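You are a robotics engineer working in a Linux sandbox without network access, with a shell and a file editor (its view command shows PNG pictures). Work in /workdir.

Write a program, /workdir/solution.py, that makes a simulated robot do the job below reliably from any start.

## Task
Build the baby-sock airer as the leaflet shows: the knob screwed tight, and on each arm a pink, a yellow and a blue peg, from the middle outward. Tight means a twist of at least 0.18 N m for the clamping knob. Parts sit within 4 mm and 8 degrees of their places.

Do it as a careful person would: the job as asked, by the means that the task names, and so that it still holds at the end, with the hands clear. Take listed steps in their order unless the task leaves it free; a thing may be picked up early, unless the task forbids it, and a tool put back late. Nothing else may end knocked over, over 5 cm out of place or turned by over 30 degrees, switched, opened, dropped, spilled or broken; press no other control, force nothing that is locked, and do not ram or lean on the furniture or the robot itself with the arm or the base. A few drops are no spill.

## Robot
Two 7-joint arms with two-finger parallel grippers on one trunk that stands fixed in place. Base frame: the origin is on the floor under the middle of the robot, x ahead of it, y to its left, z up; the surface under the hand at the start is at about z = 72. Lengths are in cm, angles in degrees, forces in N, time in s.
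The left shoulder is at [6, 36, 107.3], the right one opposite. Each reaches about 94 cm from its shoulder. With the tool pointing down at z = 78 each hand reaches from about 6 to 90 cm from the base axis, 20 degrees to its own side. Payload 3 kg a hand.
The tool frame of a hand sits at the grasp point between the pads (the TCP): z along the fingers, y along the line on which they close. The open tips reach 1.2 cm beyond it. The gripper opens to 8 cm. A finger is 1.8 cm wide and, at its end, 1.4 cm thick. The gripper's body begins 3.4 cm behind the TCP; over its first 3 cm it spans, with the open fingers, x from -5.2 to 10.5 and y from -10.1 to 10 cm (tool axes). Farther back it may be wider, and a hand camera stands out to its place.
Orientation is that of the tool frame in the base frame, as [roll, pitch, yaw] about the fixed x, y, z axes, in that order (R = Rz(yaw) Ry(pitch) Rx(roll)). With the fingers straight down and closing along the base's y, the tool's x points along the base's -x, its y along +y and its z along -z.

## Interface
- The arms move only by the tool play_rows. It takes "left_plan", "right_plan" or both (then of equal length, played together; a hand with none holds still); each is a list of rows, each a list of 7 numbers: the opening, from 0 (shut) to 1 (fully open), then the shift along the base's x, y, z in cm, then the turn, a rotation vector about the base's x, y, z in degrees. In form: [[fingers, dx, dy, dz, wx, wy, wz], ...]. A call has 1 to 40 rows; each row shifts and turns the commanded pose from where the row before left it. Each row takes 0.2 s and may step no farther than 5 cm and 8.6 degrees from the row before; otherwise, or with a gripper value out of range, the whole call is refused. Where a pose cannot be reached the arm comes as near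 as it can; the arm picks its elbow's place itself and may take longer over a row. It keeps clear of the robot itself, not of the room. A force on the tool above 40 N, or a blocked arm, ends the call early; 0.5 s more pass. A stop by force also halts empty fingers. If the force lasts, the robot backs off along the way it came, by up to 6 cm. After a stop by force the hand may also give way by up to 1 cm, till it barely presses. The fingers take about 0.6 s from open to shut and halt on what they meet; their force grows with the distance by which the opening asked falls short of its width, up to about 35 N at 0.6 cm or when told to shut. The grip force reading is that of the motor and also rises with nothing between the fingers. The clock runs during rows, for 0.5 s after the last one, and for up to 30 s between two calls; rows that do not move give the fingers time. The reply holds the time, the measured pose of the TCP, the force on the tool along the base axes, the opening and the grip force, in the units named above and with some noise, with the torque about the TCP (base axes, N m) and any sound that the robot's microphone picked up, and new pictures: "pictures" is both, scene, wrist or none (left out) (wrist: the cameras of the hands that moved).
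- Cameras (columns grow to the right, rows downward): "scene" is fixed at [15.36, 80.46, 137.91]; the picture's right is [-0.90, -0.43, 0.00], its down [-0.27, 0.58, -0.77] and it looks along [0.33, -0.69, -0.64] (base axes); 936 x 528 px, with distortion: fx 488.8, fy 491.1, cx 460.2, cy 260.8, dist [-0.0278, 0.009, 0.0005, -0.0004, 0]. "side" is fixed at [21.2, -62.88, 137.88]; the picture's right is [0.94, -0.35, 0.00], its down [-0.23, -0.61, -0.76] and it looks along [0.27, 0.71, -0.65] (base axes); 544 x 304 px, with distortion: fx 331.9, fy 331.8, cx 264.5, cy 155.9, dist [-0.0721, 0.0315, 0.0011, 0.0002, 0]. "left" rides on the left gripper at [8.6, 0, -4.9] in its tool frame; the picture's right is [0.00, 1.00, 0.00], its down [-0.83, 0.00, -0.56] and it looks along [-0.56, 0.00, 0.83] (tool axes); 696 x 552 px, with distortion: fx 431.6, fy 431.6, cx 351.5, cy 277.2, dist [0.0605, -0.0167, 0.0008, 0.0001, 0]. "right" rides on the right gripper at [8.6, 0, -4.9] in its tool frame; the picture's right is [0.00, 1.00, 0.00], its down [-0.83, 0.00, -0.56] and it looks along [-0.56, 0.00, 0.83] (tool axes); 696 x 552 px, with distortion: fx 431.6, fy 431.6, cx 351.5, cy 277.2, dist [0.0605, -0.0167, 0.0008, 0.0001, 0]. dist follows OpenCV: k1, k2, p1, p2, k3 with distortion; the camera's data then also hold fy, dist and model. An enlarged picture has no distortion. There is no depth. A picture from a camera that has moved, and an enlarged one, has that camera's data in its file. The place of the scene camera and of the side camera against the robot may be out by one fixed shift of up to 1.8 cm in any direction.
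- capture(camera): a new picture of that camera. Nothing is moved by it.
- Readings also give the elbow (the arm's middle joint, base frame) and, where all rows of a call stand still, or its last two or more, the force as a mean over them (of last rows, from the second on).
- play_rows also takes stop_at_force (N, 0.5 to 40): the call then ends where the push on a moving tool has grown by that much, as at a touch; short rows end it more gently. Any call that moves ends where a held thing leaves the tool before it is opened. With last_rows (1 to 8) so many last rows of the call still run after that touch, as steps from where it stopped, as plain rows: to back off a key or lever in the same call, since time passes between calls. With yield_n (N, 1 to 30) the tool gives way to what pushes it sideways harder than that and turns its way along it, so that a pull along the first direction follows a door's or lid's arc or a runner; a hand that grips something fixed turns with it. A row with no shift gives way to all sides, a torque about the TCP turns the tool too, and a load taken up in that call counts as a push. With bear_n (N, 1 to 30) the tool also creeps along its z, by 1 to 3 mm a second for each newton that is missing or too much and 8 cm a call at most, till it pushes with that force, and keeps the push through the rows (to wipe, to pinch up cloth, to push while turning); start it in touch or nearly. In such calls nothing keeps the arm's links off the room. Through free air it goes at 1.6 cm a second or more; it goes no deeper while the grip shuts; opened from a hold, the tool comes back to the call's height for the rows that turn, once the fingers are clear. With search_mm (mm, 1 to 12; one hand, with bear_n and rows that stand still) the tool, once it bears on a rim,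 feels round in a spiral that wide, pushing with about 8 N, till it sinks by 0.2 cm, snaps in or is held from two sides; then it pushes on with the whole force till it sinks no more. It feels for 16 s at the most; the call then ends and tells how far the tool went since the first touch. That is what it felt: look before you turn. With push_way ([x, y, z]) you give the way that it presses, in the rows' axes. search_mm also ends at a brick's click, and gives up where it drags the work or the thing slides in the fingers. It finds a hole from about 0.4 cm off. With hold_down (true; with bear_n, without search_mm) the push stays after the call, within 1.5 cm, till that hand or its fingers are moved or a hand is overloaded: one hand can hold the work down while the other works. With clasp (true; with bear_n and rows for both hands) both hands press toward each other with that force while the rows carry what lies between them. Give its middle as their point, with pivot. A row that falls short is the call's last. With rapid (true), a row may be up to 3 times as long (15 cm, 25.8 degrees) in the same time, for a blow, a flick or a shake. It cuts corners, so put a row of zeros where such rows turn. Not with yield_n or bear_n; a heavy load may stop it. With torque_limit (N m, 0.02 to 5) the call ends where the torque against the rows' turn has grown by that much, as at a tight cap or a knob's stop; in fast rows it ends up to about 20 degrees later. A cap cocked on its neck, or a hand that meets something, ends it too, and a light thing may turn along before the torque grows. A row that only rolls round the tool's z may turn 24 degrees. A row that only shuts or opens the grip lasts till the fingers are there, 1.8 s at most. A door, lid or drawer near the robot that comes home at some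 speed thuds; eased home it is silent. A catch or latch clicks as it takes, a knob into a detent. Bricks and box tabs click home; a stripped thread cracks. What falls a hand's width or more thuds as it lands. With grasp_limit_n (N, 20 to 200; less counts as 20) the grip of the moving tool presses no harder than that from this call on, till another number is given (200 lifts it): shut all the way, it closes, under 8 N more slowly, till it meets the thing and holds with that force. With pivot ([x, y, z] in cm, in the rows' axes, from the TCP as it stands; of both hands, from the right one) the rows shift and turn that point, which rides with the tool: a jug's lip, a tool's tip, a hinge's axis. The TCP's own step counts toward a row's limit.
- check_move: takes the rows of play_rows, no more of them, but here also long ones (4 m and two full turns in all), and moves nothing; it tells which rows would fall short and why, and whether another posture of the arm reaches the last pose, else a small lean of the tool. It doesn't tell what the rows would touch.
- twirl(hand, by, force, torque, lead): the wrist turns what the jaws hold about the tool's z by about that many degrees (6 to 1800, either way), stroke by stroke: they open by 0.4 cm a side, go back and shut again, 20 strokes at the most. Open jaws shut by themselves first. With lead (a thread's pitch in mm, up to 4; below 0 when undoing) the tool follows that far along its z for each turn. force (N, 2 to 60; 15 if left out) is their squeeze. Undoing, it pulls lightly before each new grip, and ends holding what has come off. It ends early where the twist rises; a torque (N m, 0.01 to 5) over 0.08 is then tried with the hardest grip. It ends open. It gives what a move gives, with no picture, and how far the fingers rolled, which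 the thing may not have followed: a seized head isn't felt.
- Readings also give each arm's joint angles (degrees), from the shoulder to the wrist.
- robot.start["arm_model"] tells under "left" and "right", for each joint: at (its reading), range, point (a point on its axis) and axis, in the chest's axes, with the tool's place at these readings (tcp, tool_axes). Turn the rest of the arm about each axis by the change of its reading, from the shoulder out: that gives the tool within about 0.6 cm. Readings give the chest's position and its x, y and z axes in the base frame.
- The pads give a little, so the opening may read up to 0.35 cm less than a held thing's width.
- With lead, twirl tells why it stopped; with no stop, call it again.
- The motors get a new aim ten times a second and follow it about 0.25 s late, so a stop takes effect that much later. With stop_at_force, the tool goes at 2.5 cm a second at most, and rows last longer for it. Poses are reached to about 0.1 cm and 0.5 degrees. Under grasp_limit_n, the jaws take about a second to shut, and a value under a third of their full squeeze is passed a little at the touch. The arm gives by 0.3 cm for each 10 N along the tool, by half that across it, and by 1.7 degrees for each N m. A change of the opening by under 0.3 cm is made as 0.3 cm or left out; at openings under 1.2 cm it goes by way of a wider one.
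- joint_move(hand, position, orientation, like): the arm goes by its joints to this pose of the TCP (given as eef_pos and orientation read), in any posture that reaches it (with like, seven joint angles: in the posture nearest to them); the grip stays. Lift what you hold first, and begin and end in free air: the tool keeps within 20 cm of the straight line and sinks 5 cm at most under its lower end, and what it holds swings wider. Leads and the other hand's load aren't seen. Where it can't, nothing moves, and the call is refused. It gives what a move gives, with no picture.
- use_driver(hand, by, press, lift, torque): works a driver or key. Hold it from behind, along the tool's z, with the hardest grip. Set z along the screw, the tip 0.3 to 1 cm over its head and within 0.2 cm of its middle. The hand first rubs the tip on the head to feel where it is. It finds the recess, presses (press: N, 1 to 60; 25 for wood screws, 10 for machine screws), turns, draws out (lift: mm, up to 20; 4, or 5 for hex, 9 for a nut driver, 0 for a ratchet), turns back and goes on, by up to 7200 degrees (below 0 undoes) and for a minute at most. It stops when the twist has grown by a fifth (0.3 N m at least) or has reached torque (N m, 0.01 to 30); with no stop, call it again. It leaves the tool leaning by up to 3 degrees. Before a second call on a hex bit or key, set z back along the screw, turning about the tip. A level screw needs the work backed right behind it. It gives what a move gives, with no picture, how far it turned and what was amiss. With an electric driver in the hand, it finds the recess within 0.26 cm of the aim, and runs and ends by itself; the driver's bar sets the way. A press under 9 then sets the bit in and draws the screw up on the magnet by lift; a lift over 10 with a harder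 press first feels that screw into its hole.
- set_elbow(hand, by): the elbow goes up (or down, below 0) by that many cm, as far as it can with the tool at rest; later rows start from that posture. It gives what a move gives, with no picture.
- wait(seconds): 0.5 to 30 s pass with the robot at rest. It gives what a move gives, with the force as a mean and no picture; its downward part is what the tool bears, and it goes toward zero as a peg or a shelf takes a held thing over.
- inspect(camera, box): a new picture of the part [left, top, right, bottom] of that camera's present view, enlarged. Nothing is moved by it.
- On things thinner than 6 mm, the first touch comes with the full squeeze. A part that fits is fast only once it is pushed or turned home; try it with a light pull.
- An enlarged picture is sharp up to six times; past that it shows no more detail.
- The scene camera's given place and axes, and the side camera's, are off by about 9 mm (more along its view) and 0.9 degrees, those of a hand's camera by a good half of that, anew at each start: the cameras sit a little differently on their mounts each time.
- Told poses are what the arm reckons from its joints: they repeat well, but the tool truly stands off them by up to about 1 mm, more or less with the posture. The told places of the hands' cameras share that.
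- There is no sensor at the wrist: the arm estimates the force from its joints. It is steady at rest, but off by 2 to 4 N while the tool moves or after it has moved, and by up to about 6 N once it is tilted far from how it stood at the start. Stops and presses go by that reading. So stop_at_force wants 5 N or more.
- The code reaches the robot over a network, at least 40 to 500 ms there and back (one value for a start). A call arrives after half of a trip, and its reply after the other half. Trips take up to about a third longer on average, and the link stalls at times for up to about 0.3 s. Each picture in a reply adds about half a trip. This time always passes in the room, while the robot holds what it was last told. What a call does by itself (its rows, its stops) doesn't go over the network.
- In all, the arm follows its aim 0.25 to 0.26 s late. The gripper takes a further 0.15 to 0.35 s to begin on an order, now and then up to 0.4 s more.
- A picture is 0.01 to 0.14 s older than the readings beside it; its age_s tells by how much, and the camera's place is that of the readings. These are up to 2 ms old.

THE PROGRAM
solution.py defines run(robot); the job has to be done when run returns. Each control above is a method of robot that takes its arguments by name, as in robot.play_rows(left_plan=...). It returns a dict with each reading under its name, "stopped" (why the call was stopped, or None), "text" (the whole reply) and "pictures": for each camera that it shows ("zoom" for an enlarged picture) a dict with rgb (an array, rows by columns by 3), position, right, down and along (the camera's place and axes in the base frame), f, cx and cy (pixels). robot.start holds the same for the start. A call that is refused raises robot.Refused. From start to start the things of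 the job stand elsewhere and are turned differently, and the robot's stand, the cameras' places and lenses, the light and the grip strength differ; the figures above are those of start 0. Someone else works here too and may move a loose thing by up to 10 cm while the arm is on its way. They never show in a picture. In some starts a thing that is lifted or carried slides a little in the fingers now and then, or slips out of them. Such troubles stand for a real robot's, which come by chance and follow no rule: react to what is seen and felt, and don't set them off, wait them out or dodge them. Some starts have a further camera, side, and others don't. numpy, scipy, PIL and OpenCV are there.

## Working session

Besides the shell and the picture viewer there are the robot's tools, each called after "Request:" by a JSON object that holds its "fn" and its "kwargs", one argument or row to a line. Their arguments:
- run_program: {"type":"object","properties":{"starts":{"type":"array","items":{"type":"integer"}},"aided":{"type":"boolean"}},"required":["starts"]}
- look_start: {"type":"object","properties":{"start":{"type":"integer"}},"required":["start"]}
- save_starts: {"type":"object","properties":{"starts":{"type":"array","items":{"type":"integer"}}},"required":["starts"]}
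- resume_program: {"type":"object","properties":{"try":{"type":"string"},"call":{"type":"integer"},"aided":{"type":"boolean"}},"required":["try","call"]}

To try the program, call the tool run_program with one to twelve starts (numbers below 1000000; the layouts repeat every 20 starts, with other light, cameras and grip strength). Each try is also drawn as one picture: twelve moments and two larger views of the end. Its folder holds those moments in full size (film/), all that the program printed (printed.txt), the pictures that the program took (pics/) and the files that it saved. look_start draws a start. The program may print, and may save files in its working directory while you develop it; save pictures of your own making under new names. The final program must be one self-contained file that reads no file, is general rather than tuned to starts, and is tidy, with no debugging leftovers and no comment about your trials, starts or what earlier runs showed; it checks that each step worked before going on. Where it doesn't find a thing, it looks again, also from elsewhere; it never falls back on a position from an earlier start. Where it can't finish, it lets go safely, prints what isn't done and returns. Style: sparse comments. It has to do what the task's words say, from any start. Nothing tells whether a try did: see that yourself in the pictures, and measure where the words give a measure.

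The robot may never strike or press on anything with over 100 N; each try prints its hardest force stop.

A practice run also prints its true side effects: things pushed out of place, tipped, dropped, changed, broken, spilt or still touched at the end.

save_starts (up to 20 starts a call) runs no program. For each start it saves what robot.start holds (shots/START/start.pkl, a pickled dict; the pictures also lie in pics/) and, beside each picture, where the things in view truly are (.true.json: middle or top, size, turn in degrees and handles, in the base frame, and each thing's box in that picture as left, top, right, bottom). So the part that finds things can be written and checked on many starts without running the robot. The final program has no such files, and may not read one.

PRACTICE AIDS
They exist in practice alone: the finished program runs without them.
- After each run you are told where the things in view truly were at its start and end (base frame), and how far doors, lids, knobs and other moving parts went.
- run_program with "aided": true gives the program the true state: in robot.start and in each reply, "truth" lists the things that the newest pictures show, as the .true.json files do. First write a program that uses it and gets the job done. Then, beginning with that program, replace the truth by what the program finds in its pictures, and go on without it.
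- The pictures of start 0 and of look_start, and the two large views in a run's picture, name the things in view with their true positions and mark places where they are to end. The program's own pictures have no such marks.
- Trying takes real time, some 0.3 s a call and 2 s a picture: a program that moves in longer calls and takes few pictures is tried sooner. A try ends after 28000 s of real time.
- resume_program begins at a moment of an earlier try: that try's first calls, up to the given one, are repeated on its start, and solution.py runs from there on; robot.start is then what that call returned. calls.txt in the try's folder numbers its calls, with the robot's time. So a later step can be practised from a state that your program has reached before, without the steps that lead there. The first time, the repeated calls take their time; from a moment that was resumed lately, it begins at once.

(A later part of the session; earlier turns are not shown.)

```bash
            if norm(self.tip_error(hand, joint, seat)[:2]) < 0.045:
                break

    def insert(self, hand, joint, seat):
        part = hand.holds
        end = 0.05 if part.shape is PEG else -0.15
        for _ in range(3):
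            self.line_up(hand, joint, seat)
            for force in (5, 7):
                if self.lower(hand, joint, seat, end, force) < 0.25:
                    return
            up = nudge(hand.aim, self.aim_at(hand, joint, seat, joint.marks[0] + joint.sight))
            hand.follow(rows_between(hand.aim, up, pace=1.0))
        raise Setback(f"the {part.name} does not go in")

    def release(self, hand, joint, seat):
        part = hand.holds
        part.attach(joint.support)
        part.local, part.seated, hand.holds = seat, True, None
        hand.grip(part.width + 0.95)
        rise = 7 if part.shape in (DISH, MAST, HUB) else 4
        hand.follow([shift(z=z) @ hand.aim for z in (0.6, 2, rise - 0.5, rise)])
        view = hand.look(apply(part.pose, part.shape.corners))
        result = self.table.refit(view, part, (0.1, 0.1, 0.1, 2, 2, 2 if part.kind.period else 0.01), 0.5)
        log("  seated", gap(seat, inv(joint.support.pose) @ result.pose), round(result.share, 2))  #DEV
        if result.share > 0.5 and part.shape is not PEG:
            part.pose = result.pose

    def screw(self, hand, joint, seat):
        self.line_up(hand, joint, seat)
        self.lower(hand, joint, seat, 0, 6)
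        for i in range(4):
            reply = hand.call("twirl", hand=hand.name, by=720, force=30, torque=0.25, lead=2.0)
            log(reply["text"][:0], self.tip_error(hand, joint, seat))  #DEV
            self.table.refit(hand.look(), self.table.named("arm")[0], (0.2, 0.2, 0.2, 2, 2, 3), 0.5)  #DEV
            if reply["stopped"]:
                break

    def mount(self, name, joint):
        log("=====", name)  #DEV
        parts = [p for p in self.table.named(name) if not p.seated]
        hand, part, grasp, width, seat = self.choose(parts[:1], joint)
        self.busy = hand
        self.make_way(hand, joint.support.pose @ seat)
        self.take(hand, part, grasp, width)
        self.bring(hand, joint, seat)
        (self.screw if part.shape is KNOB else self.insert)(hand, joint, seat)
        self.release(hand, joint, seat)
        return part

    def build(self):
        self.busy = self.left
        self.survey()
        foot = self.table.named("foot")[0]
        self.mount("dish", Joint(foot, turned(shift(z=FOOT_TOP), 8), [SOCKET_TOP - FOOT_TOP], sight=9))
        mast = self.mount("mast", Joint(foot, turned(shift(z=SOCKET_FLOOR), 4), [SOCKET_TOP - SOCKET_FLOOR]))
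        hub = self.mount("hub", Joint(mast, turned(shift(z=COLLAR_TOP), 4),
                                      [STUD_TOP - COLLAR_TOP, SPIGOT_TOP - COLLAR_TOP], sight=3))
        arms = [self.mount("arm", Joint(hub, [seat @ shift(x=MORTISE)], [2.0], (0, 0, -2), sight=1.5))
                for seat in turned(shift(z=HUB_TOP), 4)]
        clamp = COLLAR_TOP + HUB_TOP + ARM_TOP
        self.mount("knob", Joint(mast, turned(shift(z=clamp), 6), [STUD_TOP - clamp], sight=3))
        for arm, seat in zip(arms, turned(shift(z=HUB_TOP), 4)):
            arm.local = seat @ shift(x=MORTISE) @ turn(z=yaw_of(inv(seat) @ arm.local))
        for colour, x in SLOTS.items():
            for arm in arms:
                self.mount(f"{colour} peg", Joint(arm, turned(shift(x, 0, ARM_TOP), 2), [5.8, 1.12], (0, 0, -5.8)))


def run(robot):
    builder = Builder(robot)
    try:
        builder.build()
    except Setback as why:
        print("Not finished:", why)
        log("Not finished:", why)  #DEV
    dev_end(builder)  #DEV
EOF
cat > src/05_dev.py <<'EOF'
import pickle, time, os  #DEV
np.set_printoptions(precision=2, suppress=True, linewidth=200)  #DEV
DEV = dict(n=0, t=0, calls=0, file=None, t0=time.time(), on=True)  #DEV
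def log(*a):  #DEV
    if not DEV['on']: return print(*a)  #DEV
    DEV['file'] = DEV['file'] or open('log.txt', 'w')  #DEV
    print(f"[{DEV['calls']} {DEV['t']:.0f}]", *a, file=DEV['file'], flush=True)  #DEV
def dev_call(hand, control, arguments, reply):  #DEV
    DEV['t'] = reply['t']; DEV['calls'] += 1  #DEV
    extra = {k: v for k, v in reply.items() if not k.startswith(('left_', 'right_', 'chest', 'stopped in', 'left joints', 'right joints')) and k not in ('text', 'pictures', 'truth', 't', 'stopped')}  #DEV
    log('    .', control[:5], hand.name[0], len(arguments.get(hand.name + '_plan', ())), hand.pose[:3, 3], 'F', hand.force, 'w', hand.width, 'q', hand.joints.round().astype(int), (reply['stopped'] or '')[:(75 if control == 'play_rows' else 300)], extra or '')  #DEV
def dev_look(hand, view, picture):  #DEV
    DEV['calls'] += 1; view.n = DEV['calls']  #DEV
    os.makedirs('v', exist_ok=True)  #DEV
    pickle.dump(dict(pic={k: v for k, v in picture.items() if k != 'rgb'}, mount=hand.mount, width=hand.width, hand=hand.name, wood=hand.wood, n=view.n), open('views.pkl', 'ab'))  #DEV
def shape_name(s): return [k for k, v in globals().items() if v is s and k.isupper()][0]  #DEV
def dev_fit(view, name, shape, pose, result, screens):  #DEV
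    log('  fit', getattr(view, 'n', 0), name, 'share %.2f of %d' % (result.share, result.count), 'moved', np.r_[apply(result.pose, shape.middle) - apply(pose, shape.middle), gap(pose, result.pose)[3:]], 'at', apply(result.pose, shape.middle))  #DEV
    if DEV['on']: pickle.dump(dict(n=view.n, name=name, shape=shape_name(shape), start=pose, pose=result.pose, cam=view.pose, screens=[(shape_name(s), p) for s, p in screens]), open('fits.pkl', 'ab'))  #DEV
def dev_end(builder):  #DEV
    print('real time', round(time.time() - DEV['t0']))  #DEV
EOF
cat > dev/make.sh <<'EOF'
#!/bin/bash
cd /workdir
if [ "$1" = final ]; then cat src/*.py | grep -v '#DEV' > solution.py; else cat src/*.py $1 > solution.py; fi
python3 -c "import ast;ast.parse(open('/workdir/solution.py').read())" && wc -l solution.py
EOF
chmod +x dev/make.sh; echo "DEV['on']=False" >> dev/lib.py
cat > /tmp/t.py <<'EOF'
exec(open('/workdir/dev/lib.py').read())
A=[]
for i in range(20):
    s=pickle.load(open(f'shots/{i}/start.pkl','rb'))
    class R: start=s
    for h in ('left','right'): A.append(gap(CAMERA,inv(Hand(R,h).pose)@View(s['pictures'][h]).told))
print(np.mean(A,0),np.std(A,0))
_f=dev_fit; dev_fit=lambda *a:0
for st in (0,4,18,39):
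    class R: start=pickle.load(open(f'shots/{st%20}/start.pkl','rb'))
    b=Builder(R); cnt={'left':0,'right':0}; t0=time.time()
    def look(self,points=None):
        d=pickle.load(open(f'runs/005_start{st}/s{cnt[self.name]}{self.name[0]}.pkl','rb')); cnt[self.name]+=1
        self.read(d['state']); view=View(d['pic'],self.mount); self.pose=view.told@inv(CAMERA)
        view.hand, view.width, view.fingers = self, self.width, self.fingers(); return view
    Hand.look=look; b.move_both=lambda g:0
    log=lambda *a: print(*a) if a[0]!='part' or st==4 else 0
    try: b.survey()
    except Setback as e: print(e)
    print(st,time.time()-t0,b.table.height)
b.busy=b.left
for n in ('dish','mast','hub','arm','pink peg'):
  t0=time.time(); b.choose(b.table.named(n)[:1],Joint(b.table.named('foot')[0], turned(shift(z=1.6 if n in('dish','mast') else 16), 4), [3])); print(time.time()-t0)
EOF
python3 /tmp/t.py
```

```text
[ 0.02   0.003  0.003  0.005  0.006 -0.003] [0.058 0.054 0.021 0.06  0.05  0.069]
calibrate left [ 0.221 -0.37   0.087 -0.001 -0.177 -0.242] [0.] [0.955 0.881]
calibrate right [-0.037 -0.014 -0.03  -0.036 -0.015 -0.151] [0.] [0.988 1.   ]
calibrate left [ 0.211 -0.361  0.079  0.06  -0.144 -0.241] [-0.047] [0.955 0.866 0.955 1.    1.    0.985 0.805 0.914 0.955 0.756 0.955 0.904 0.819 0.    0.917]
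calibrate right [-0.04  -0.018 -0.032 -0.054 -0.024 -0.232] [-0.038] [1.    1.    1.    0.976 1.    1.    0.994 0.997 0.927 0.88  0.788 0.934 0.976 0.929 0.344 1.    0.972 0.906 0.964 0.669 0.   ]
0 17.402419567108154 71.95752154756184
calibrate left [ 0.091  0.03  -0.14   0.089 -0.099  0.198] [0.] [1. 1.]
calibrate right [ 0.385  0.087 -0.107  0.006  0.016  0.005] [0.] [1. 1.]
calibrate left [ 0.151  0.073 -0.164  0.366 -0.35   0.302] [-0.076] [1.    1.    1.    0.988 1.    1.    0.871 1.    0.915 0.821 0.828 0.901 0.889 0.855 0.952]
calibrate right [ 0.368  0.095 -0.111  0.061  0.094 -0.03 ] [0.045] [1.    1.    0.976 1.    1.    0.988 0.874 0.901 0.822 0.724 0.837 0.892 0.785 0.767 0.949 0.881 0.906 0.886 0.902 0.869 0.897]
part foot [59.191  5.71  74.309] 2.9 0.1
part dish [62.979 35.022 73.325] -0.0 0.1
part hub [49.436 30.503 73.512] 52.6 0.0
part knob [66.653 18.617 73.123] 0.0 0.4
part arm [ 62.153 -28.684  74.454] 0.4 0.1
part arm [ 62.104 -22.679  74.444] 0.5 0.0
part arm [ 62.266 -40.699  74.44 ] 0.5 0.1
part arm [ 62.202 -34.689  74.456] 0.5 0.1
part blue peg [ 45.02  -33.759  76.693] 0.0 0.4
part blue peg [ 50.598 -33.785  76.472] 0.0 0.1
part blue peg [ 50.407 -21.81   76.323] 0.0 0.0
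part pink peg [ 50.847 -29.687  76.453] -0.0 0.2
part yellow peg [ 50.609 -25.779  76.193] 0.0 0.0
part yellow peg [ 50.704 -37.898  76.215] -0.0 0.0
part pink peg [ 45.043 -29.87   76.408] -0.0 0.1
part blue peg [ 44.971 -21.831  76.44 ] -0.0 0.2
part pink peg [59.277 53.32  76.341] 0.0 0.1
part mast [31.636 61.435 80.793] 64.4 0.2
not found: pink peg, yellow peg
4 20.431182622909546 71.98447319734332
calibrate left [0.022 0.066 0.608 0.01  0.08  0.204] [0.] [0.971 0.971]
calibrate right [-0.113  0.043 -0.504 -0.02   0.224  0.243] [0.] [0.988 0.963]
calibrate left [-0.008  0.079  0.591  0.124  0.222  0.188] [-0.084] [0.958 0.957 1.    1.    1.    1.    0.817 0.87  0.948 0.734 0.    0.993 0.887 0.    0.926]
calibrate right [-0.133  0.067 -0.52   0.136  0.312  0.215] [-0.025] [0.988 0.963 1.    0.988 1.    1.    0.66  0.939 0.844 0.    0.559 0.954 0.928 0.    0.65  0.887 0.958 0.   ]
18 30.253106594085693 71.94520581147182
calibrate left [ 0.129  0.412  1.256  0.036 -0.164 -0.232] [0.] [0.909 0.938]
calibrate right [-0.088  0.166  0.527 -0.13  -0.032 -0.09 ] [0.] [0.878 0.89 ]
calibrate left [ 0.117  0.495  1.214  0.672 -0.122 -0.241] [-0.055] [0.924 0.938 1.    1.    0.985 0.985 0.826 0.863 0.809 0.813 0.922 0.    0.853 0.875 0.866]
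calibrate right [-0.086  0.143  0.539 -0.298 -0.032 -0.087] [0.027] [0.866 0.902 1.    0.915 1.    1.    1.    0.962 0.881 0.771 0.968 0.943 0.883 0.891 0.956 0.846 0.96  0.963 0.917 0.962 0.989]
39 16.555629014968872 71.9860077023175
choose dish left 0.13 lean 0 yaw 120 back 0
0.06958460807800293
choose mast left 1.54 lean 12 yaw 180 back 0
0.10096859931945801
choose hub left 2.77 lean 22 yaw 90 back 0
0.11297941207885742
choose arm left 1.38 lean 0 yaw 0 back 0
0.07689905166625977
choose pink peg right 2.3 lean 0 yaw 0 back 0
0.21175408363342285
```

```bash
cd /workdir && ls && wc -l src/* && cat dev/make.sh && cat src/00_head.py src/05_dev.py src/10_geom.py src/20_shapes.py
```

```text
dev
pics
runs
shots
solution.py
src
start0
   11 src/00_head.py
   21 src/05_dev.py
   53 src/10_geom.py
  196 src/20_shapes.py
  214 src/30_vision.py
   64 src/40_kin.py
  129 src/50_hand.py
   66 src/60_parts.py
  136 src/70_world.py
  371 src/80_build.py
 1261 total
#!/bin/bash
cd /workdir
if [ "$1" = final ]; then cat src/*.py | grep -v '#DEV' > solution.py; else cat src/*.py $1 > solution.py; fi
python3 -c "import ast;ast.parse(open('/workdir/solution.py').read())" && wc -l solution.py
"""Builds the baby-sock airer: dish, mast, hub, four arms, knob, twelve pegs.

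Every part is located by fitting a model of its edges to pictures of the hand
cameras. Lengths are in cm and angles in degrees; poses are 4 x 4 matrices.
"""
import itertools

import cv2
import numpy as np
from scipy.spatial.transform import Rotation

import pickle, time, os  #DEV
np.set_printoptions(precision=2, suppress=True, linewidth=200)  #DEV
DEV = dict(n=0, t=0, calls=0, file=None, t0=time.time(), on=True)  #DEV
def log(*a):  #DEV
    if not DEV['on']: return print(*a)  #DEV
    DEV['file'] = DEV['file'] or open('log.txt', 'w')  #DEV
    print(f"[{DEV['calls']} {DEV['t']:.0f}]", *a, file=DEV['file'], flush=True)  #DEV
def dev_call(hand, control, arguments, reply):  #DEV
    DEV['t'] = reply['t']; DEV['calls'] += 1  #DEV
    extra = {k: v for k, v in reply.items() if not k.startswith(('left_', 'right_', 'chest', 'stopped in', 'left joints', 'right joints')) and k not in ('text', 'pictures', 'truth', 't', 'stopped')}  #DEV
    log('    .', control[:5], hand.name[0], len(arguments.get(hand.name + '_plan', ())), hand.pose[:3, 3], 'F', hand.force, 'w', hand.width, 'q', hand.joints.round().astype(int), (reply['stopped'] or '')[:(75 if control == 'play_rows' else 300)], extra or '')  #DEV
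def dev_look(hand, view, picture):  #DEV
    DEV['calls'] += 1; view.n = DEV['calls']  #DEV
    os.makedirs('v', exist_ok=True)  #DEV
    pickle.dump(dict(pic={k: v for k, v in picture.items() if k != 'rgb'}, mount=hand.mount, width=hand.width, hand=hand.name, wood=hand.wood, n=view.n), open('views.pkl', 'ab'))  #DEV
def shape_name(s): return [k for k, v in globals().items() if v is s and k.isupper()][0]  #DEV
def dev_fit(view, name, shape, pose, result, screens):  #DEV
    log('  fit', getattr(view, 'n', 0), name, 'share %.2f of %d' % (result.share, result.count), 'moved', np.r_[apply(result.pose, shape.middle) - apply(pose, shape.middle), gap(pose, result.pose)[3:]], 'at', apply(result.pose, shape.middle))  #DEV
    if DEV['on']: pickle.dump(dict(n=view.n, name=name, shape=shape_name(shape), start=pose, pose=result.pose, cam=view.pose, screens=[(shape_name(s), p) for s, p in screens]), open('fits.pkl', 'ab'))  #DEV
def dev_end(builder):  #DEV
    print('real time', round(time.time() - DEV['t0']))  #DEV

# ---------------------------------------------------------------- geometry

EX, EY, EZ = np.eye(3)
norm = np.linalg.norm
inv = np.linalg.inv


def unit(v):
    return v / (norm(v, axis=-1, keepdims=True) + 1e-12)


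def shift(x=0.0, y=0.0, z=0.0):
    pose = np.eye(4)
    pose[:3, 3] = x, y, z
    return pose


def turn(x=0.0, y=0.0, z=0.0):
    pose = np.eye(4)
    pose[:3, :3] = cv2.Rodrigues(np.radians([x, y, z], dtype=float))[0]
    return pose


def apply(pose, points):
    return np.asarray(points, float) @ pose[:3, :3].T + pose[:3, 3]


def nudge(pose, step, pivot=None):
    """Shift a pose by step[:3] and turn it by step[3:] about the pivot."""
    pivot = pose[:3, 3] if pivot is None else pivot
    move = turn(*step[3:6])
    move[:3, 3] = pivot + step[:3] - move[:3, :3] @ pivot
    return move @ pose


def gap(pose, goal):
    """The step that nudges pose to goal."""
    spin = Rotation.from_matrix(goal[:3, :3] @ pose[:3, :3].T)
    return np.r_[goal[:3, 3] - pose[:3, 3], spin.as_rotvec(degrees=True)]


def yaw_of(pose):
    return np.degrees(np.arctan2(pose[1, 0], pose[0, 0]))


def tilt_of(pose):
    return np.degrees(np.arccos(np.clip(pose[2, 2], -1, 1)))


def wrap(angle, period=360.0):
    return (angle + period / 2) % period - period / 2


# ------------------------------------------------------------ part models

class Block:
    """An upright box with rounded (or cut) corners, and holes through it."""

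    def __init__(self, size, z, at=(0, 0), corner=0.0, cut=False, fillet=0.0,
                 bevel=(0.0, 0.0), holes=(), edges="tbs"):
        self.half = np.broadcast_to(size, 2) / 2.0
        self.z, self.at = z, np.array(at, float)
        self.corner, self.cut, self.fillet, self.bevel = corner, cut, fillet, bevel
        self.holes, self.drawn = holes, edges
        self.low = np.r_[self.at - self.half, z[0]]
        self.high = np.r_[self.at + self.half, z[1]]

    def flat_distance(self, p):
        x = np.abs(p[..., 0] - self.at[0]) - self.half[0]
        y = np.abs(p[..., 1] - self.at[1]) - self.half[1]
        if self.cut:
            return np.maximum(np.maximum(x, y), (x + y + self.corner) * 0.707)
        x, y = x + self.corner, y + self.corner
        outer = np.hypot(np.maximum(x, 0), np.maximum(y, 0))
        return outer + np.minimum(np.maximum(x, y), 0) - self.corner

    def distance(self, p):
        flat = self.flat_distance(p)
        d = flat
        for beyond, bevel in zip((self.z[0] - p[..., 2], p[..., 2] - self.z[1]), self.bevel):
            d = np.maximum(d, np.maximum(beyond, (flat + beyond + bevel + self.fillet) * 0.707))
        for hole in self.holes:
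            d = np.maximum(d, -hole.flat_distance(p))
        return d

    def outline(self, inset, spacing):
        radius = 0.0 if self.cut else max(self.corner - inset, 0.0)
        trim = self.corner if self.cut else radius
        half = np.r_[self.half - inset, 0]
        for n, t in ((EX, EY), (EY, -EX), (-EX, -EY), (-EY, EX)):
            reach = abs(half @ t) - trim
            for s in spread(-reach, reach, spacing):
                yield half * n + s * t, n
            for s in spread(0, radius * np.pi / 2, spacing):
                m = n * np.cos(s / radius) + t * np.sin(s / radius)
                yield (half - radius) * (n + t) + radius * m, m

    def edges(self, spacing, side=1):
        """Edge samples: point, the two faces' normals, rounding radius."""
        base, r = np.r_[self.at, 0], self.fillet
        for name, z, up, bevel in zip("bt", self.z, (-EZ, EZ), self.bevel):
            if name not in self.drawn:
                continue
            for p, n in self.outline(r, spacing):
                face = unit(n + up) if bevel else up
                yield [*(base + p + z * EZ - (r + bevel) * up), *(side * n), *face, r]
            if bevel:
                for p, n in self.outline(bevel, spacing):
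                    yield [*(base + p + z * EZ), *unit(n + up), *up, 0]
        if "s" in self.drawn:
            half, c = np.r_[self.half, 0], self.corner
            heights = spread(self.z[0] + r + self.bevel[0], self.z[1] - r - self.bevel[1], spacing)
            for z, n, t in itertools.product(heights, (EX, -EX), (EY, -EY)):
                p = base + half * (n + t) + z * EZ
                if self.cut:
                    yield [*(p - c * t), *n, *unit(n + t), 0]
                    yield [*(p - c * n), *t, *unit(n + t), 0]
                else:
                    yield [*(p - c * (n + t)), *n, *t, c]
        for hole in self.holes:
            yield from hole.edges(spacing, -1)


def spread(a, b, spacing):
    count = int((b - a) / spacing + 0.37)
    return a + (np.arange(count) + 0.5) * (b - a) / max(count, 1)


def disc(diameter, z, **options):
    return Block(diameter, z, corner=diameter / 2, **options)


class Shape:
    def __init__(self, blocks, spacing, lines=()):
        self.blocks = blocks
        rows = [row for block in blocks for row in block.edges(spacing)] + list(lines)
        rows = np.reshape(rows, (-1, 10))
        self.points, self.face_a, self.face_b = rows[:, :3], rows[:, 3:6], rows[:, 6:9]
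        self.radius = rows[:, 9]
        self.along = unit(np.cross(self.face_a, self.face_b))
        self.low = np.min([b.low for b in blocks], axis=0)
        self.high = np.max([b.high for b in blocks], axis=0)
        self.middle = (self.low + self.high) / 2
        self.corners = np.array(list(itertools.product(*zip(self.low, self.high))))

    def distance(self, points):
        return np.min([b.distance(points) for b in self.blocks], axis=0)

    def hides(self, points, eye):
        rays = unit(eye - points) + 1e-9
        hidden = np.zeros(len(points), bool)
        steps = np.linspace(0.03, 0.97, 14)
        for block in self.blocks:
            a, b = (block.low - points) / rays, (block.high - points) / rays
            near = np.maximum(np.minimum(a, b).max(1), 0.02)
            far = np.minimum(np.maximum(a, b).min(1), norm(eye - points, axis=1))
            hit = np.flatnonzero((far > near) & ~hidden)
            if len(hit):
                t = near[hit, None] + (far - near)[hit, None] * steps
                probes = points[hit, None] + t[..., None] * rays[hit, None]
                hidden[hit] = (block.distance(probes) < -0.012).any(1)
        return hidden

    def contour(self, eye):
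        """Where each edge sample appears from the eye, and whether it faces it."""
        sight = eye - self.points
        a, b = (sight * self.face_a).sum(1), (sight * self.face_b).sum(1)
        rim = (a > self.radius) != (b > self.radius)
        crease = (a > self.radius) & (b > self.radius) & (self.radius < 0.08)
        middle = unit(self.face_a + self.face_b)
        across = unit(np.cross(self.along, sight))
        across *= np.sign((across * middle).sum(1))[:, None]
        out = np.where(rim[:, None], across, middle)
        return self.points + self.radius[:, None] * out, rim | crease


def stroke(a, b, face_a, face_b, spacing):
    a, b = np.array(a, float), np.array(b, float)
    return [[*(a + s * unit(b - a)), *face_a, *face_b, 0] for s in spread(0, norm(b - a), spacing)]


def peg_shape():
    outer = [(0.78, -1.12), (0.57, -2.85), (0.71, -3.6), (0.71, -4.65), (0.36, -5.8), (0.05, -5.8)]
    sides = list(zip(outer, outer[1:])) + [((0.14, -2.85), (0.44, -1.12))]
    lines = []
    for ((y0, z0), (y1, z1)), x, s in itertools.product(sides, (0.6, -0.6), (1, -1)):
        out = unit(np.array([0, s * (z0 - z1), y1 - y0]))
        lines += stroke((x, s * y0, z0), (x, s * y1, z1), np.sign(x) * EX, out, 0.12)
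    for s in (1, -1):
        lines += stroke((-0.6, s * 0.36, -5.8), (0.6, s * 0.36, -5.8), (0, s * 0.96, -0.29), -EZ, 0.12)
    return Shape([disc(2.2, (0, 1.3), edges="s", fillet=0.2),
                  disc(2.2, (0.7, 1.3), edges="t", fillet=0.25),
                  disc(2.2, (0, 0.5), edges="b"),
                  Block((1.3, 1.7), (-1.12, 0), edges="bs"),
                  Block((1.2, 1.3), (-2.2, -1.12), edges=""),
                  Block((1.2, 1.1), (-5.1, -2.2), edges=""),
                  Block((1.2, 1.4), (-4.65, -3.6), edges=""),
                  Block((1.2, 0.7), (-5.8, -5.1), edges="")], 0.15, lines)


TRAY_FLOOR, RAIL_TOP, RACK_TOP = 0.5, 2.9, 6.7
FOOT_TOP, SOCKET_FLOOR, SOCKET_TOP = 1.6, 1.6, 4.6
COLLAR_TOP, SPIGOT_TOP, STUD_TOP = 12.07, 15.15, 16.7
HUB_TOP, MORTISE, ARM_TOP = 2.2, 2.0, 0.98
SLOTS = {"pink": 3.65, "yellow": 7.05, "blue": 10.45}

FOOT = Shape([disc(14.4, (0, 1.33), fillet=0.2, edges="t"),
              Block(3.2, (FOOT_TOP, SOCKET_TOP), corner=0.3, fillet=0.03,
                    holes=[Block(1.88, (FOOT_TOP, SOCKET_TOP), edges="t")])], 0.2)
DISH = Shape([disc(15.03, (0.33, 1.77), edges="ts", holes=[disc(14.41, (0.33, 1.77), edges="t")]),
              disc(5.4, (0.33, 0.97), edges="t", holes=[disc(4.79, (0, 0.97), edges="tb")]),
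              disc(14.4, (0, 0.33), edges="", holes=[disc(4.79, (0, 0.33), edges="")])], 0.35)
MAST = Shape([Block(1.8, (0, 11.57), corner=0.1, cut=True, bevel=(0.15, 0), edges="bs"),
              Block(2.6, (11.57, COLLAR_TOP), corner=0.28, cut=True),
              Block(1.4, (COLLAR_TOP, SPIGOT_TOP), corner=0.08, cut=True, bevel=(0, 0.17), edges="ts"),
              disc(0.8, (SPIGOT_TOP, STUD_TOP), bevel=(0, 0.1), edges="ts")], 0.25)
HUB = Shape([Block(5.9, (0, HUB_TOP), corner=0.5, fillet=0.03,
                   holes=[Block(1.48, (0, HUB_TOP), edges="tb")]
                   + [Block(1.26, (0, HUB_TOP), at=MORTISE * a[:2], edges="tb") for a in (EX, EY, -EX, -EY)])], 0.2)
KNOB = Shape([disc(4.2, (0, 0.34), fillet=0.05),
              disc(2.94, (0.34, 2.18), bevel=(0, 0.2), edges="ts", holes=[disc(0.87, (0, 2.18), edges="t")])], 0.17)
ARM = Shape([Block(1.12, (-2, 0), bevel=(0.15, 0), edges="bs"),
             Block((2.7, 1.8), (0, ARM_TOP), at=(0.5, 0), corner=0.05, fillet=0.05),
             Block((10.2, 2.8), (0, ARM_TOP), at=(6.95, 0), corner=0.45, fillet=0.03,
                   holes=[Block((1.38, 1.78), (0, ARM_TOP), at=(x, 0), edges="tb") for x in SLOTS.values()])], 0.2)
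PEG = peg_shape()

RACK = Shape([Block((9.0, 24.6), (RACK_TOP - 0.8, RACK_TOP), edges="t")]
             + [Block((9.0, 0.6), (0, RACK_TOP - 0.8), at=(0, y), edges="") for y in (-12, 12)]
             + [Block((0.6, 23), (0, RAIL_TOP - 0.03), at=(x, 0), edges="") for x in (10.9, 20.5)], 0.4)
FINGER = Shape([Block((2.0, 1.65), (-0.7, 1.15), at=(0, 0.72), edges=""),
                Block((2.4, 2.0), (-4.0, -0.6), at=(0, 1.8), edges="")], 1)


def finger_marks():
    """The crisp lines of the finger that stands on the tool's +y side."""
    lines = [((0.905, 0.95, 0.8), (0.915, 0.95, -0.5), EX, EY),
             ((0.91, 1.435, 0.7), (0.91, 1.445, -0.5), EX, EY),
             ((0.75, 0.81, -0.616), (-0.72, 0.81, -0.616), -EZ, EY),
             ((-0.83, 0.72, -0.59), (-0.83, 0.08, -0.577), -EZ, -EX),
             ((0.83, 0.1, 0.997), (0.843, 1.33, 1.015), EX, EZ)]
    return [Shape([Block(0.1, (0, 0.1), edges="")], 1,
                  [row for line in lines for row in stroke(*(np.array(line) * [1, side, 1]), 0.07)])
            for side in (1, -1)]


FINGER_MARKS = finger_marks()
```

```bash
cd /workdir && cat src/30_vision.py src/40_kin.py
```

```text
# ------------------------------------------------------------------ vision

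class View:
    """An undistorted picture and the pose of the camera that took it."""

    def __init__(self, picture, mount=np.eye(4)):
        rgb, self.f = np.ascontiguousarray(picture["rgb"]), picture["f"]
        self.centre = np.array([picture["cx"], picture["cy"]], float) - 0.5
        if "dist" in picture:
            lens = np.diag([self.f, picture.get("fy", self.f), 1.0])
            lens[:2, 2] = self.centre
            ideal = lens.copy()
            ideal[1, 1] = self.f
            rgb = cv2.undistort(rgb, lens, np.array(picture["dist"], float), None, ideal)
        self.rgb = rgb
        self.size = np.array(rgb.shape[1::-1])
        axes = np.c_[picture["right"], picture["down"], picture["along"]]
        self.told = shift(*picture["position"])
        self.told[:3, :3] = Rotation.from_matrix(axes).as_matrix()
        self.pose = self.told @ mount
        self.blurs = {}

    def blurred(self, sigma):
        if sigma not in self.blurs:
            self.blurs[sigma] = cv2.GaussianBlur(self.rgb.astype(np.float32), (0, 0), sigma)
        return self.blurs[sigma]

    def pixels(self, local):
        return local[..., :2] / np.maximum(local[..., 2:], 0.1) * self.f + self.centre

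    def project(self, points):
        return self.pixels(apply(inv(self.pose), points))

    def inside(self, uv, margin=3):
        return ((uv >= margin) & (uv < self.size - 1 - margin)).all(-1)

    def at_height(self, uv, z):
        ray = self.pose[:3, :3] @ np.r_[(uv - self.centre) / self.f, 1]
        return self.pose[:3, 3] + ray * (z - self.pose[2, 3]) / min(ray[2], -1e-3)

    def sample(self, uv, sigma):
        grid = np.float32(uv).reshape(len(uv), -1, 2)
        values = cv2.remap(self.blurred(sigma), grid, None, cv2.INTER_LINEAR,
                           borderMode=cv2.BORDER_REPLICATE)
        return values.reshape(*uv.shape[:-1], 3)

    def unhidden(self, points, screens):
        clear = np.ones(len(points), bool)
        for shape, pose in screens:
            back = inv(pose)
            clear[clear] = ~shape.hides(apply(back, points[clear]), apply(back, self.pose[:3, 3]))
        return clear


class Trace:
    """The edges of one shape that a view should show, and what it shows there."""

    def __init__(self, view, shape, local, screens=(), most=None):
        self.view = view
        eye = inv(local)[:3, 3]
        points, shown = shape.contour(eye)
        if most:
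            shown &= np.arange(len(shown)) * 0.618034 % 1 < most / max(shown.sum(), 1)
        shown &= view.inside(view.pixels(apply(local, points)))
        shown[shown] = ~shape.hides(points[shown], eye)
        shown[shown] = view.unhidden(apply(view.pose @ local, points[shown]), screens)
        self.index = np.flatnonzero(shown)
        self.points = points[shown]
        self.uv = view.pixels(apply(local, self.points))
        ahead = view.pixels(apply(local, self.points + 0.01 * shape.along[shown]))
        self.along = unit(ahead - self.uv)
        self.across = self.along[:, ::-1] * [1, -1]
        self.scale = view.f / max(apply(local, shape.middle)[2], 5.0)

    def measure(self, reach):
        """Find up to four edges across each sample, within reach (cm)."""
        count = len(self.uv)
        self.found, self.weight = np.zeros((count, 4)), np.zeros((count, 4))
        if not count:
            return
        step = max(1, round(reach * self.scale / 14))
        half = max(4, int(reach * self.scale / step)) + 2
        across = np.arange(-half, half + 1)[:, None, None] * step * self.across[:, None, None]
        along = np.arange(-2, 3)[:, None] * max(1.5, step * 0.7) * self.along[:, None, None]
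        profile = self.view.sample(self.uv[:, None, None] + across + along, 0.7 * step).mean(2)
        slope = norm(profile[:, 2:] - profile[:, :-2], axis=2)
        left, mid, right = slope[:, :-2], slope[:, 1:-1], slope[:, 2:]
        contrast = mid * 170 / (profile[:, 2:-2].mean(2) + 50)
        peak = np.where((mid >= left) & (mid > right) & (contrast > 6), contrast, 0)
        # Sharpening leaves weak echoes beside a strong edge.
        peak[peak < 0.3 * cv2.dilate(peak, np.ones((1, 9 if step == 1 else 3), np.uint8))] = 0
        fine = (left - right) / (2 * np.minimum(left + right - 2 * mid, -1e-6))
        place = (np.arange(2 - half, half - 1) + np.clip(fine, -0.5, 0.5)) * step
        best = np.argsort(-peak, axis=1)[:, :4]
        strength = np.take_along_axis(peak, best, 1)
        self.found = np.take_along_axis(place, best, 1)
        self.weight = strength / (strength + 12)

    def travel(self, local):
        return ((self.view.pixels(apply(local, self.points)) - self.uv) * self.across).sum(1)

    def misses(self, local, width):
        """Distance (cm) to the likeliest edge of each sample, and the trust in it."""
        miss = (self.travel(local)[:, None] - self.found) / self.scale
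        width = max(width, 0.8 / self.scale)
        trust = self.weight / (1 + (miss / width) ** 2) ** 2
        rows, best = np.arange(len(miss)), trust.argmax(1)
        return miss[rows, best], trust[rows, best]

    def hits(self, local):
        miss = np.abs(self.travel(local)[:, None] - self.found)
        return ((miss < max(1.3, 0.04 * self.scale)) & (self.weight > 0)).any(1)


def solve(pairs, locate, sigma, reach):
    """Fit parameters, with prior spread sigma about 0, to edges in pictures.

    pairs lists (view, shape, screens); locate maps the parameters to the pose
    of each shape in its camera. Returns the parameters, their covariance, and
    for each pair which of its edge samples were found.
    """
    sigma = np.asarray(sigma, float)
    x, prior = np.zeros(len(sigma)), np.diag(sigma ** -2.0)
    stages = [r for r in (1.2, 0.8, 0.5, 0.3, 0.2) if r < reach]
    for r in [reach] + stages + [0.12, 0.08]:
        traces = [Trace(v, s, local, screens) for (v, s, screens), local in zip(pairs, locate(x))]
        for trace in traces:
            trace.measure(r)
        jacobian = np.array([
            np.concatenate([t.travel(local) / t.scale for t, local in zip(traces, locate(x + d))])
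            for d in np.eye(len(x)) * 1e-3]).T / 1e-3
        for width in r * np.array([0.7, 0.7, 0.5, 0.5, 0.35, 0.35]):
            both = [t.misses(local, width) for t, local in zip(traces, locate(x))]
            miss, trust = (np.concatenate(column) for column in zip(*both))
            weighted = jacobian.T * trust / max(1.5 * width, 0.04) ** 2
            normal = weighted @ jacobian + prior
            x = x - np.linalg.solve(normal, weighted @ miss + prior @ x)
    return x, inv(normal), [t.hits(local) for t, local in zip(traces, locate(x))]


class Fit:
    def __init__(self, pose, hits, spread):
        self.pose, self.count, self.spread = pose, len(hits), spread
        self.share = hits.sum() / max(len(hits), 25)


def fit(view, shape, pose, sigma, reach, screens=()):
    pivot, back = apply(pose, shape.middle), inv(view.pose)
    x, cov, hits = solve([(view, shape, screens)], lambda x: [back @ nudge(pose, x, pivot)], sigma, reach)
    return Fit(nudge(pose, x, pivot), hits[0], np.sqrt(np.diag(cov)))


def edge_directions(view, sigma):
    """Per pixel, the doubled angle of the edge near it, as a vector."""
    picture = np.log(view.blurred(max(0.8, sigma * 0.6)) + 40)
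    gx, gy = (cv2.Sobel(picture, -1, *d, scale=1 / 8) for d in ((1, 0), (0, 1)))
    field = np.dstack([(gx * gx - gy * gy).sum(2), (2 * gx * gy).sum(2), (gx * gx + gy * gy).sum(2)])
    field = cv2.GaussianBlur(field / (np.sqrt(field[..., 2:]) + 1e-4), (0, 0), sigma)
    return field[..., :2] / (field[..., 2:] + 0.05 / sigma)


def sweep(view, shape, poses, radius, screens=(), keep=6):
    """Slide each pose over the table; return those whose edges match best."""
    if not poses:
        return []
    distance = np.median([norm(apply(p, shape.middle) - view.pose[:3, 3]) for p in poses])
    field = edge_directions(view, max(1.0, round(0.13 * view.f / distance, 1)))
    steps = np.arange(-radius, radius + 0.01, 0.28)
    offsets = np.array([(x, y, 0) for x in steps for y in steps])
    moves = np.float32(offsets @ view.pose[:3, :3])[:, None]
    back, ranked = inv(view.pose), []
    for pose in poses:
        trace = Trace(view, shape, back @ pose, screens, most=130)
        if len(trace.uv) < 15:
            continue
        uv = np.float32(view.pixels(np.float32(apply(back @ pose, trace.points)) + moves))
        nx, ny = trace.across.T
        wanted = np.float32(np.c_[nx * nx - ny * ny, 2 * nx * ny]).ravel()
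        scores = cv2.remap(field, uv, None, cv2.INTER_NEAREST).reshape(len(moves), -1) @ wanted
        ranked.append((scores.max() / (len(nx) + 12), shift(*offsets[scores.argmax()]) @ pose))
    ranked.sort(key=lambda entry: -entry[0])
    kept = []
    for score, pose in ranked:
        if score < 0.1 or len(kept) == keep:
            break
        if all(norm(apply(pose, shape.corners) - apply(p, shape.corners), axis=1).max() > 0.7 for p in kept):
            kept.append(pose)
    return kept


# Colours as (log red/green, log blue/green), less those of the table's wood.
PALETTE = {"wood": (0, 0), "neutral": (-0.21, 0.41), "green": (-0.48, 0.32),
           "pink": (0.2, 0.5), "yellow": (-0.05, -0.43), "blue": (-0.6, 0.68)}


def tones(view):
    level = np.log(view.blurred(1.4) + 6)
    return np.dstack([level[..., 0] - level[..., 1], level[..., 2] - level[..., 1], level[..., 1]])


def wood_tone(view):
    tone = tones(view).reshape(-1, 3)
    wooden = (tone[:, 0] > 0.03) & (tone[:, 0] - tone[:, 1] > 0.45)
    return np.median(tone[wooden] if wooden.any() else tone, axis=0), wooden.mean()


def colour_mask(view, colour, wood):
    own, share = wood_tone(view)
    tone = tones(view) - (own if share > 0.25 else wood)
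    nearest = np.argmin([norm(tone[..., :2] - c, axis=2) for c in PALETTE.values()], axis=0)
    mask = nearest == list(PALETTE).index(colour if colour in PALETTE else "neutral")
    return mask & (tone[..., 2] > 0.15) if colour == "white" else mask


# -------------------------------------------------------------- kinematics

class Kinematics:
    """The arm's joints, for many postures at once; angles in degrees."""

    def __init__(self, model, chest):
        self.rest = np.array(model["at"], float)
        self.low, self.high = np.array(model["range"], float).T
        self.points = apply(chest, model["point"])
        self.axes = unit(np.array(model["axis"]) @ chest[:3, :3].T)
        tool = shift(*model["tcp"])
        tool[:3, :3] = Rotation.from_matrix(np.transpose(model["tool_axes"])).as_matrix()
        self.tool = chest @ tool
        self.shoulder = self.points[0]

    def forward(self, joints):
        pose = np.tile(np.eye(4), (len(joints), 1, 1))
        points, axes = [], []
        for point, axis, angle in zip(self.points, self.axes, np.radians(joints - self.rest).T):
            points.append(pose[:, :3, :3] @ point + pose[:, :3, 3])
            axes.append(pose[:, :3, :3] @ axis)
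            link = np.tile(np.eye(4), (len(joints), 1, 1))
            link[:, :3, :3] = Rotation.from_rotvec(angle[:, None] * axis).as_matrix()
            link[:, :3, 3] = point - link[:, :3, :3] @ point
            pose = pose @ link
        return pose @ self.tool, np.stack(points, 1), np.stack(axes, 1)

    def seed(self, goals):
        """Elbow-up postures that face the goals."""
        def bearing(v):
            return np.degrees(np.arctan2(v[..., 1], v[..., 0]))

        swing = bearing(goals[:, :3, 3] - self.shoulder) - bearing(self.tool[:3, 3] - self.shoulder)
        spin = goals[:, :3, :3] @ self.tool[:3, :3].T
        yaw = np.degrees(np.arctan2(spin[:, 1, 0] - spin[:, 0, 1], spin[:, 0, 0] + spin[:, 1, 1]))
        joints = np.tile(self.rest, (len(goals), 1))
        joints[:, 0] += swing * np.sign(self.axes[0, 2])
        middle = (self.low[6] + self.high[6]) / 2
        joints[:, 6] = middle + wrap(joints[:, 6] + (yaw - swing) * np.sign(self.axes[6, 2]) - middle)
        return joints

    def inverse(self, goals):
        """Elbow-up postures for the goals, and how awkward each is (inf: no way)."""
        goals = np.reshape(goals, (-1, 4, 4))
        joints = self.seed(goals)
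        for i in range(28):
            pose, points, axes = self.forward(joints)
            spin = Rotation.from_matrix(goals[:, :3, :3] @ pose[:, :3, :3].transpose(0, 2, 1))
            miss = np.c_[goals[:, :3, 3] - pose[:, :3, 3], 30 * spin.as_rotvec()]
            rates = np.concatenate([np.cross(axes, pose[:, None, :3, 3] - points), 30 * axes], 2)
            wish = np.zeros_like(joints)
            wish[:, 2] = -np.radians(joints[:, 2]) * (0.6 if i < 20 else 0)
            rest = miss - np.einsum("nj,njk->nk", wish, rates)
            gram = rates.transpose(0, 2, 1) @ rates + 0.5 * np.eye(6)
            step = wish + (rates @ np.linalg.solve(gram, rest[..., None]))[..., 0]
            joints = joints + np.degrees(step) / np.maximum(1, np.abs(step).max(1, keepdims=True) / 0.3)
            joints[:, 3] = np.clip(joints[:, 3], 32, 200)
        room = np.minimum(joints - self.low, self.high - joints) - (5, 5, 5, -8, 10, 8, 12)
        cost = np.maximum(0, 1 - room / 20).sum(1)
        cost += np.maximum(0, joints[:, 3] - 169) * 0.8 + np.maximum(0, 70 - joints[:, 3]) * 0.12
        cost[(room.min(1) < 0) | (joints[:, 3] < 44) | (norm(miss, axis=1) > 0.1)] = np.inf
        return joints, cost
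```

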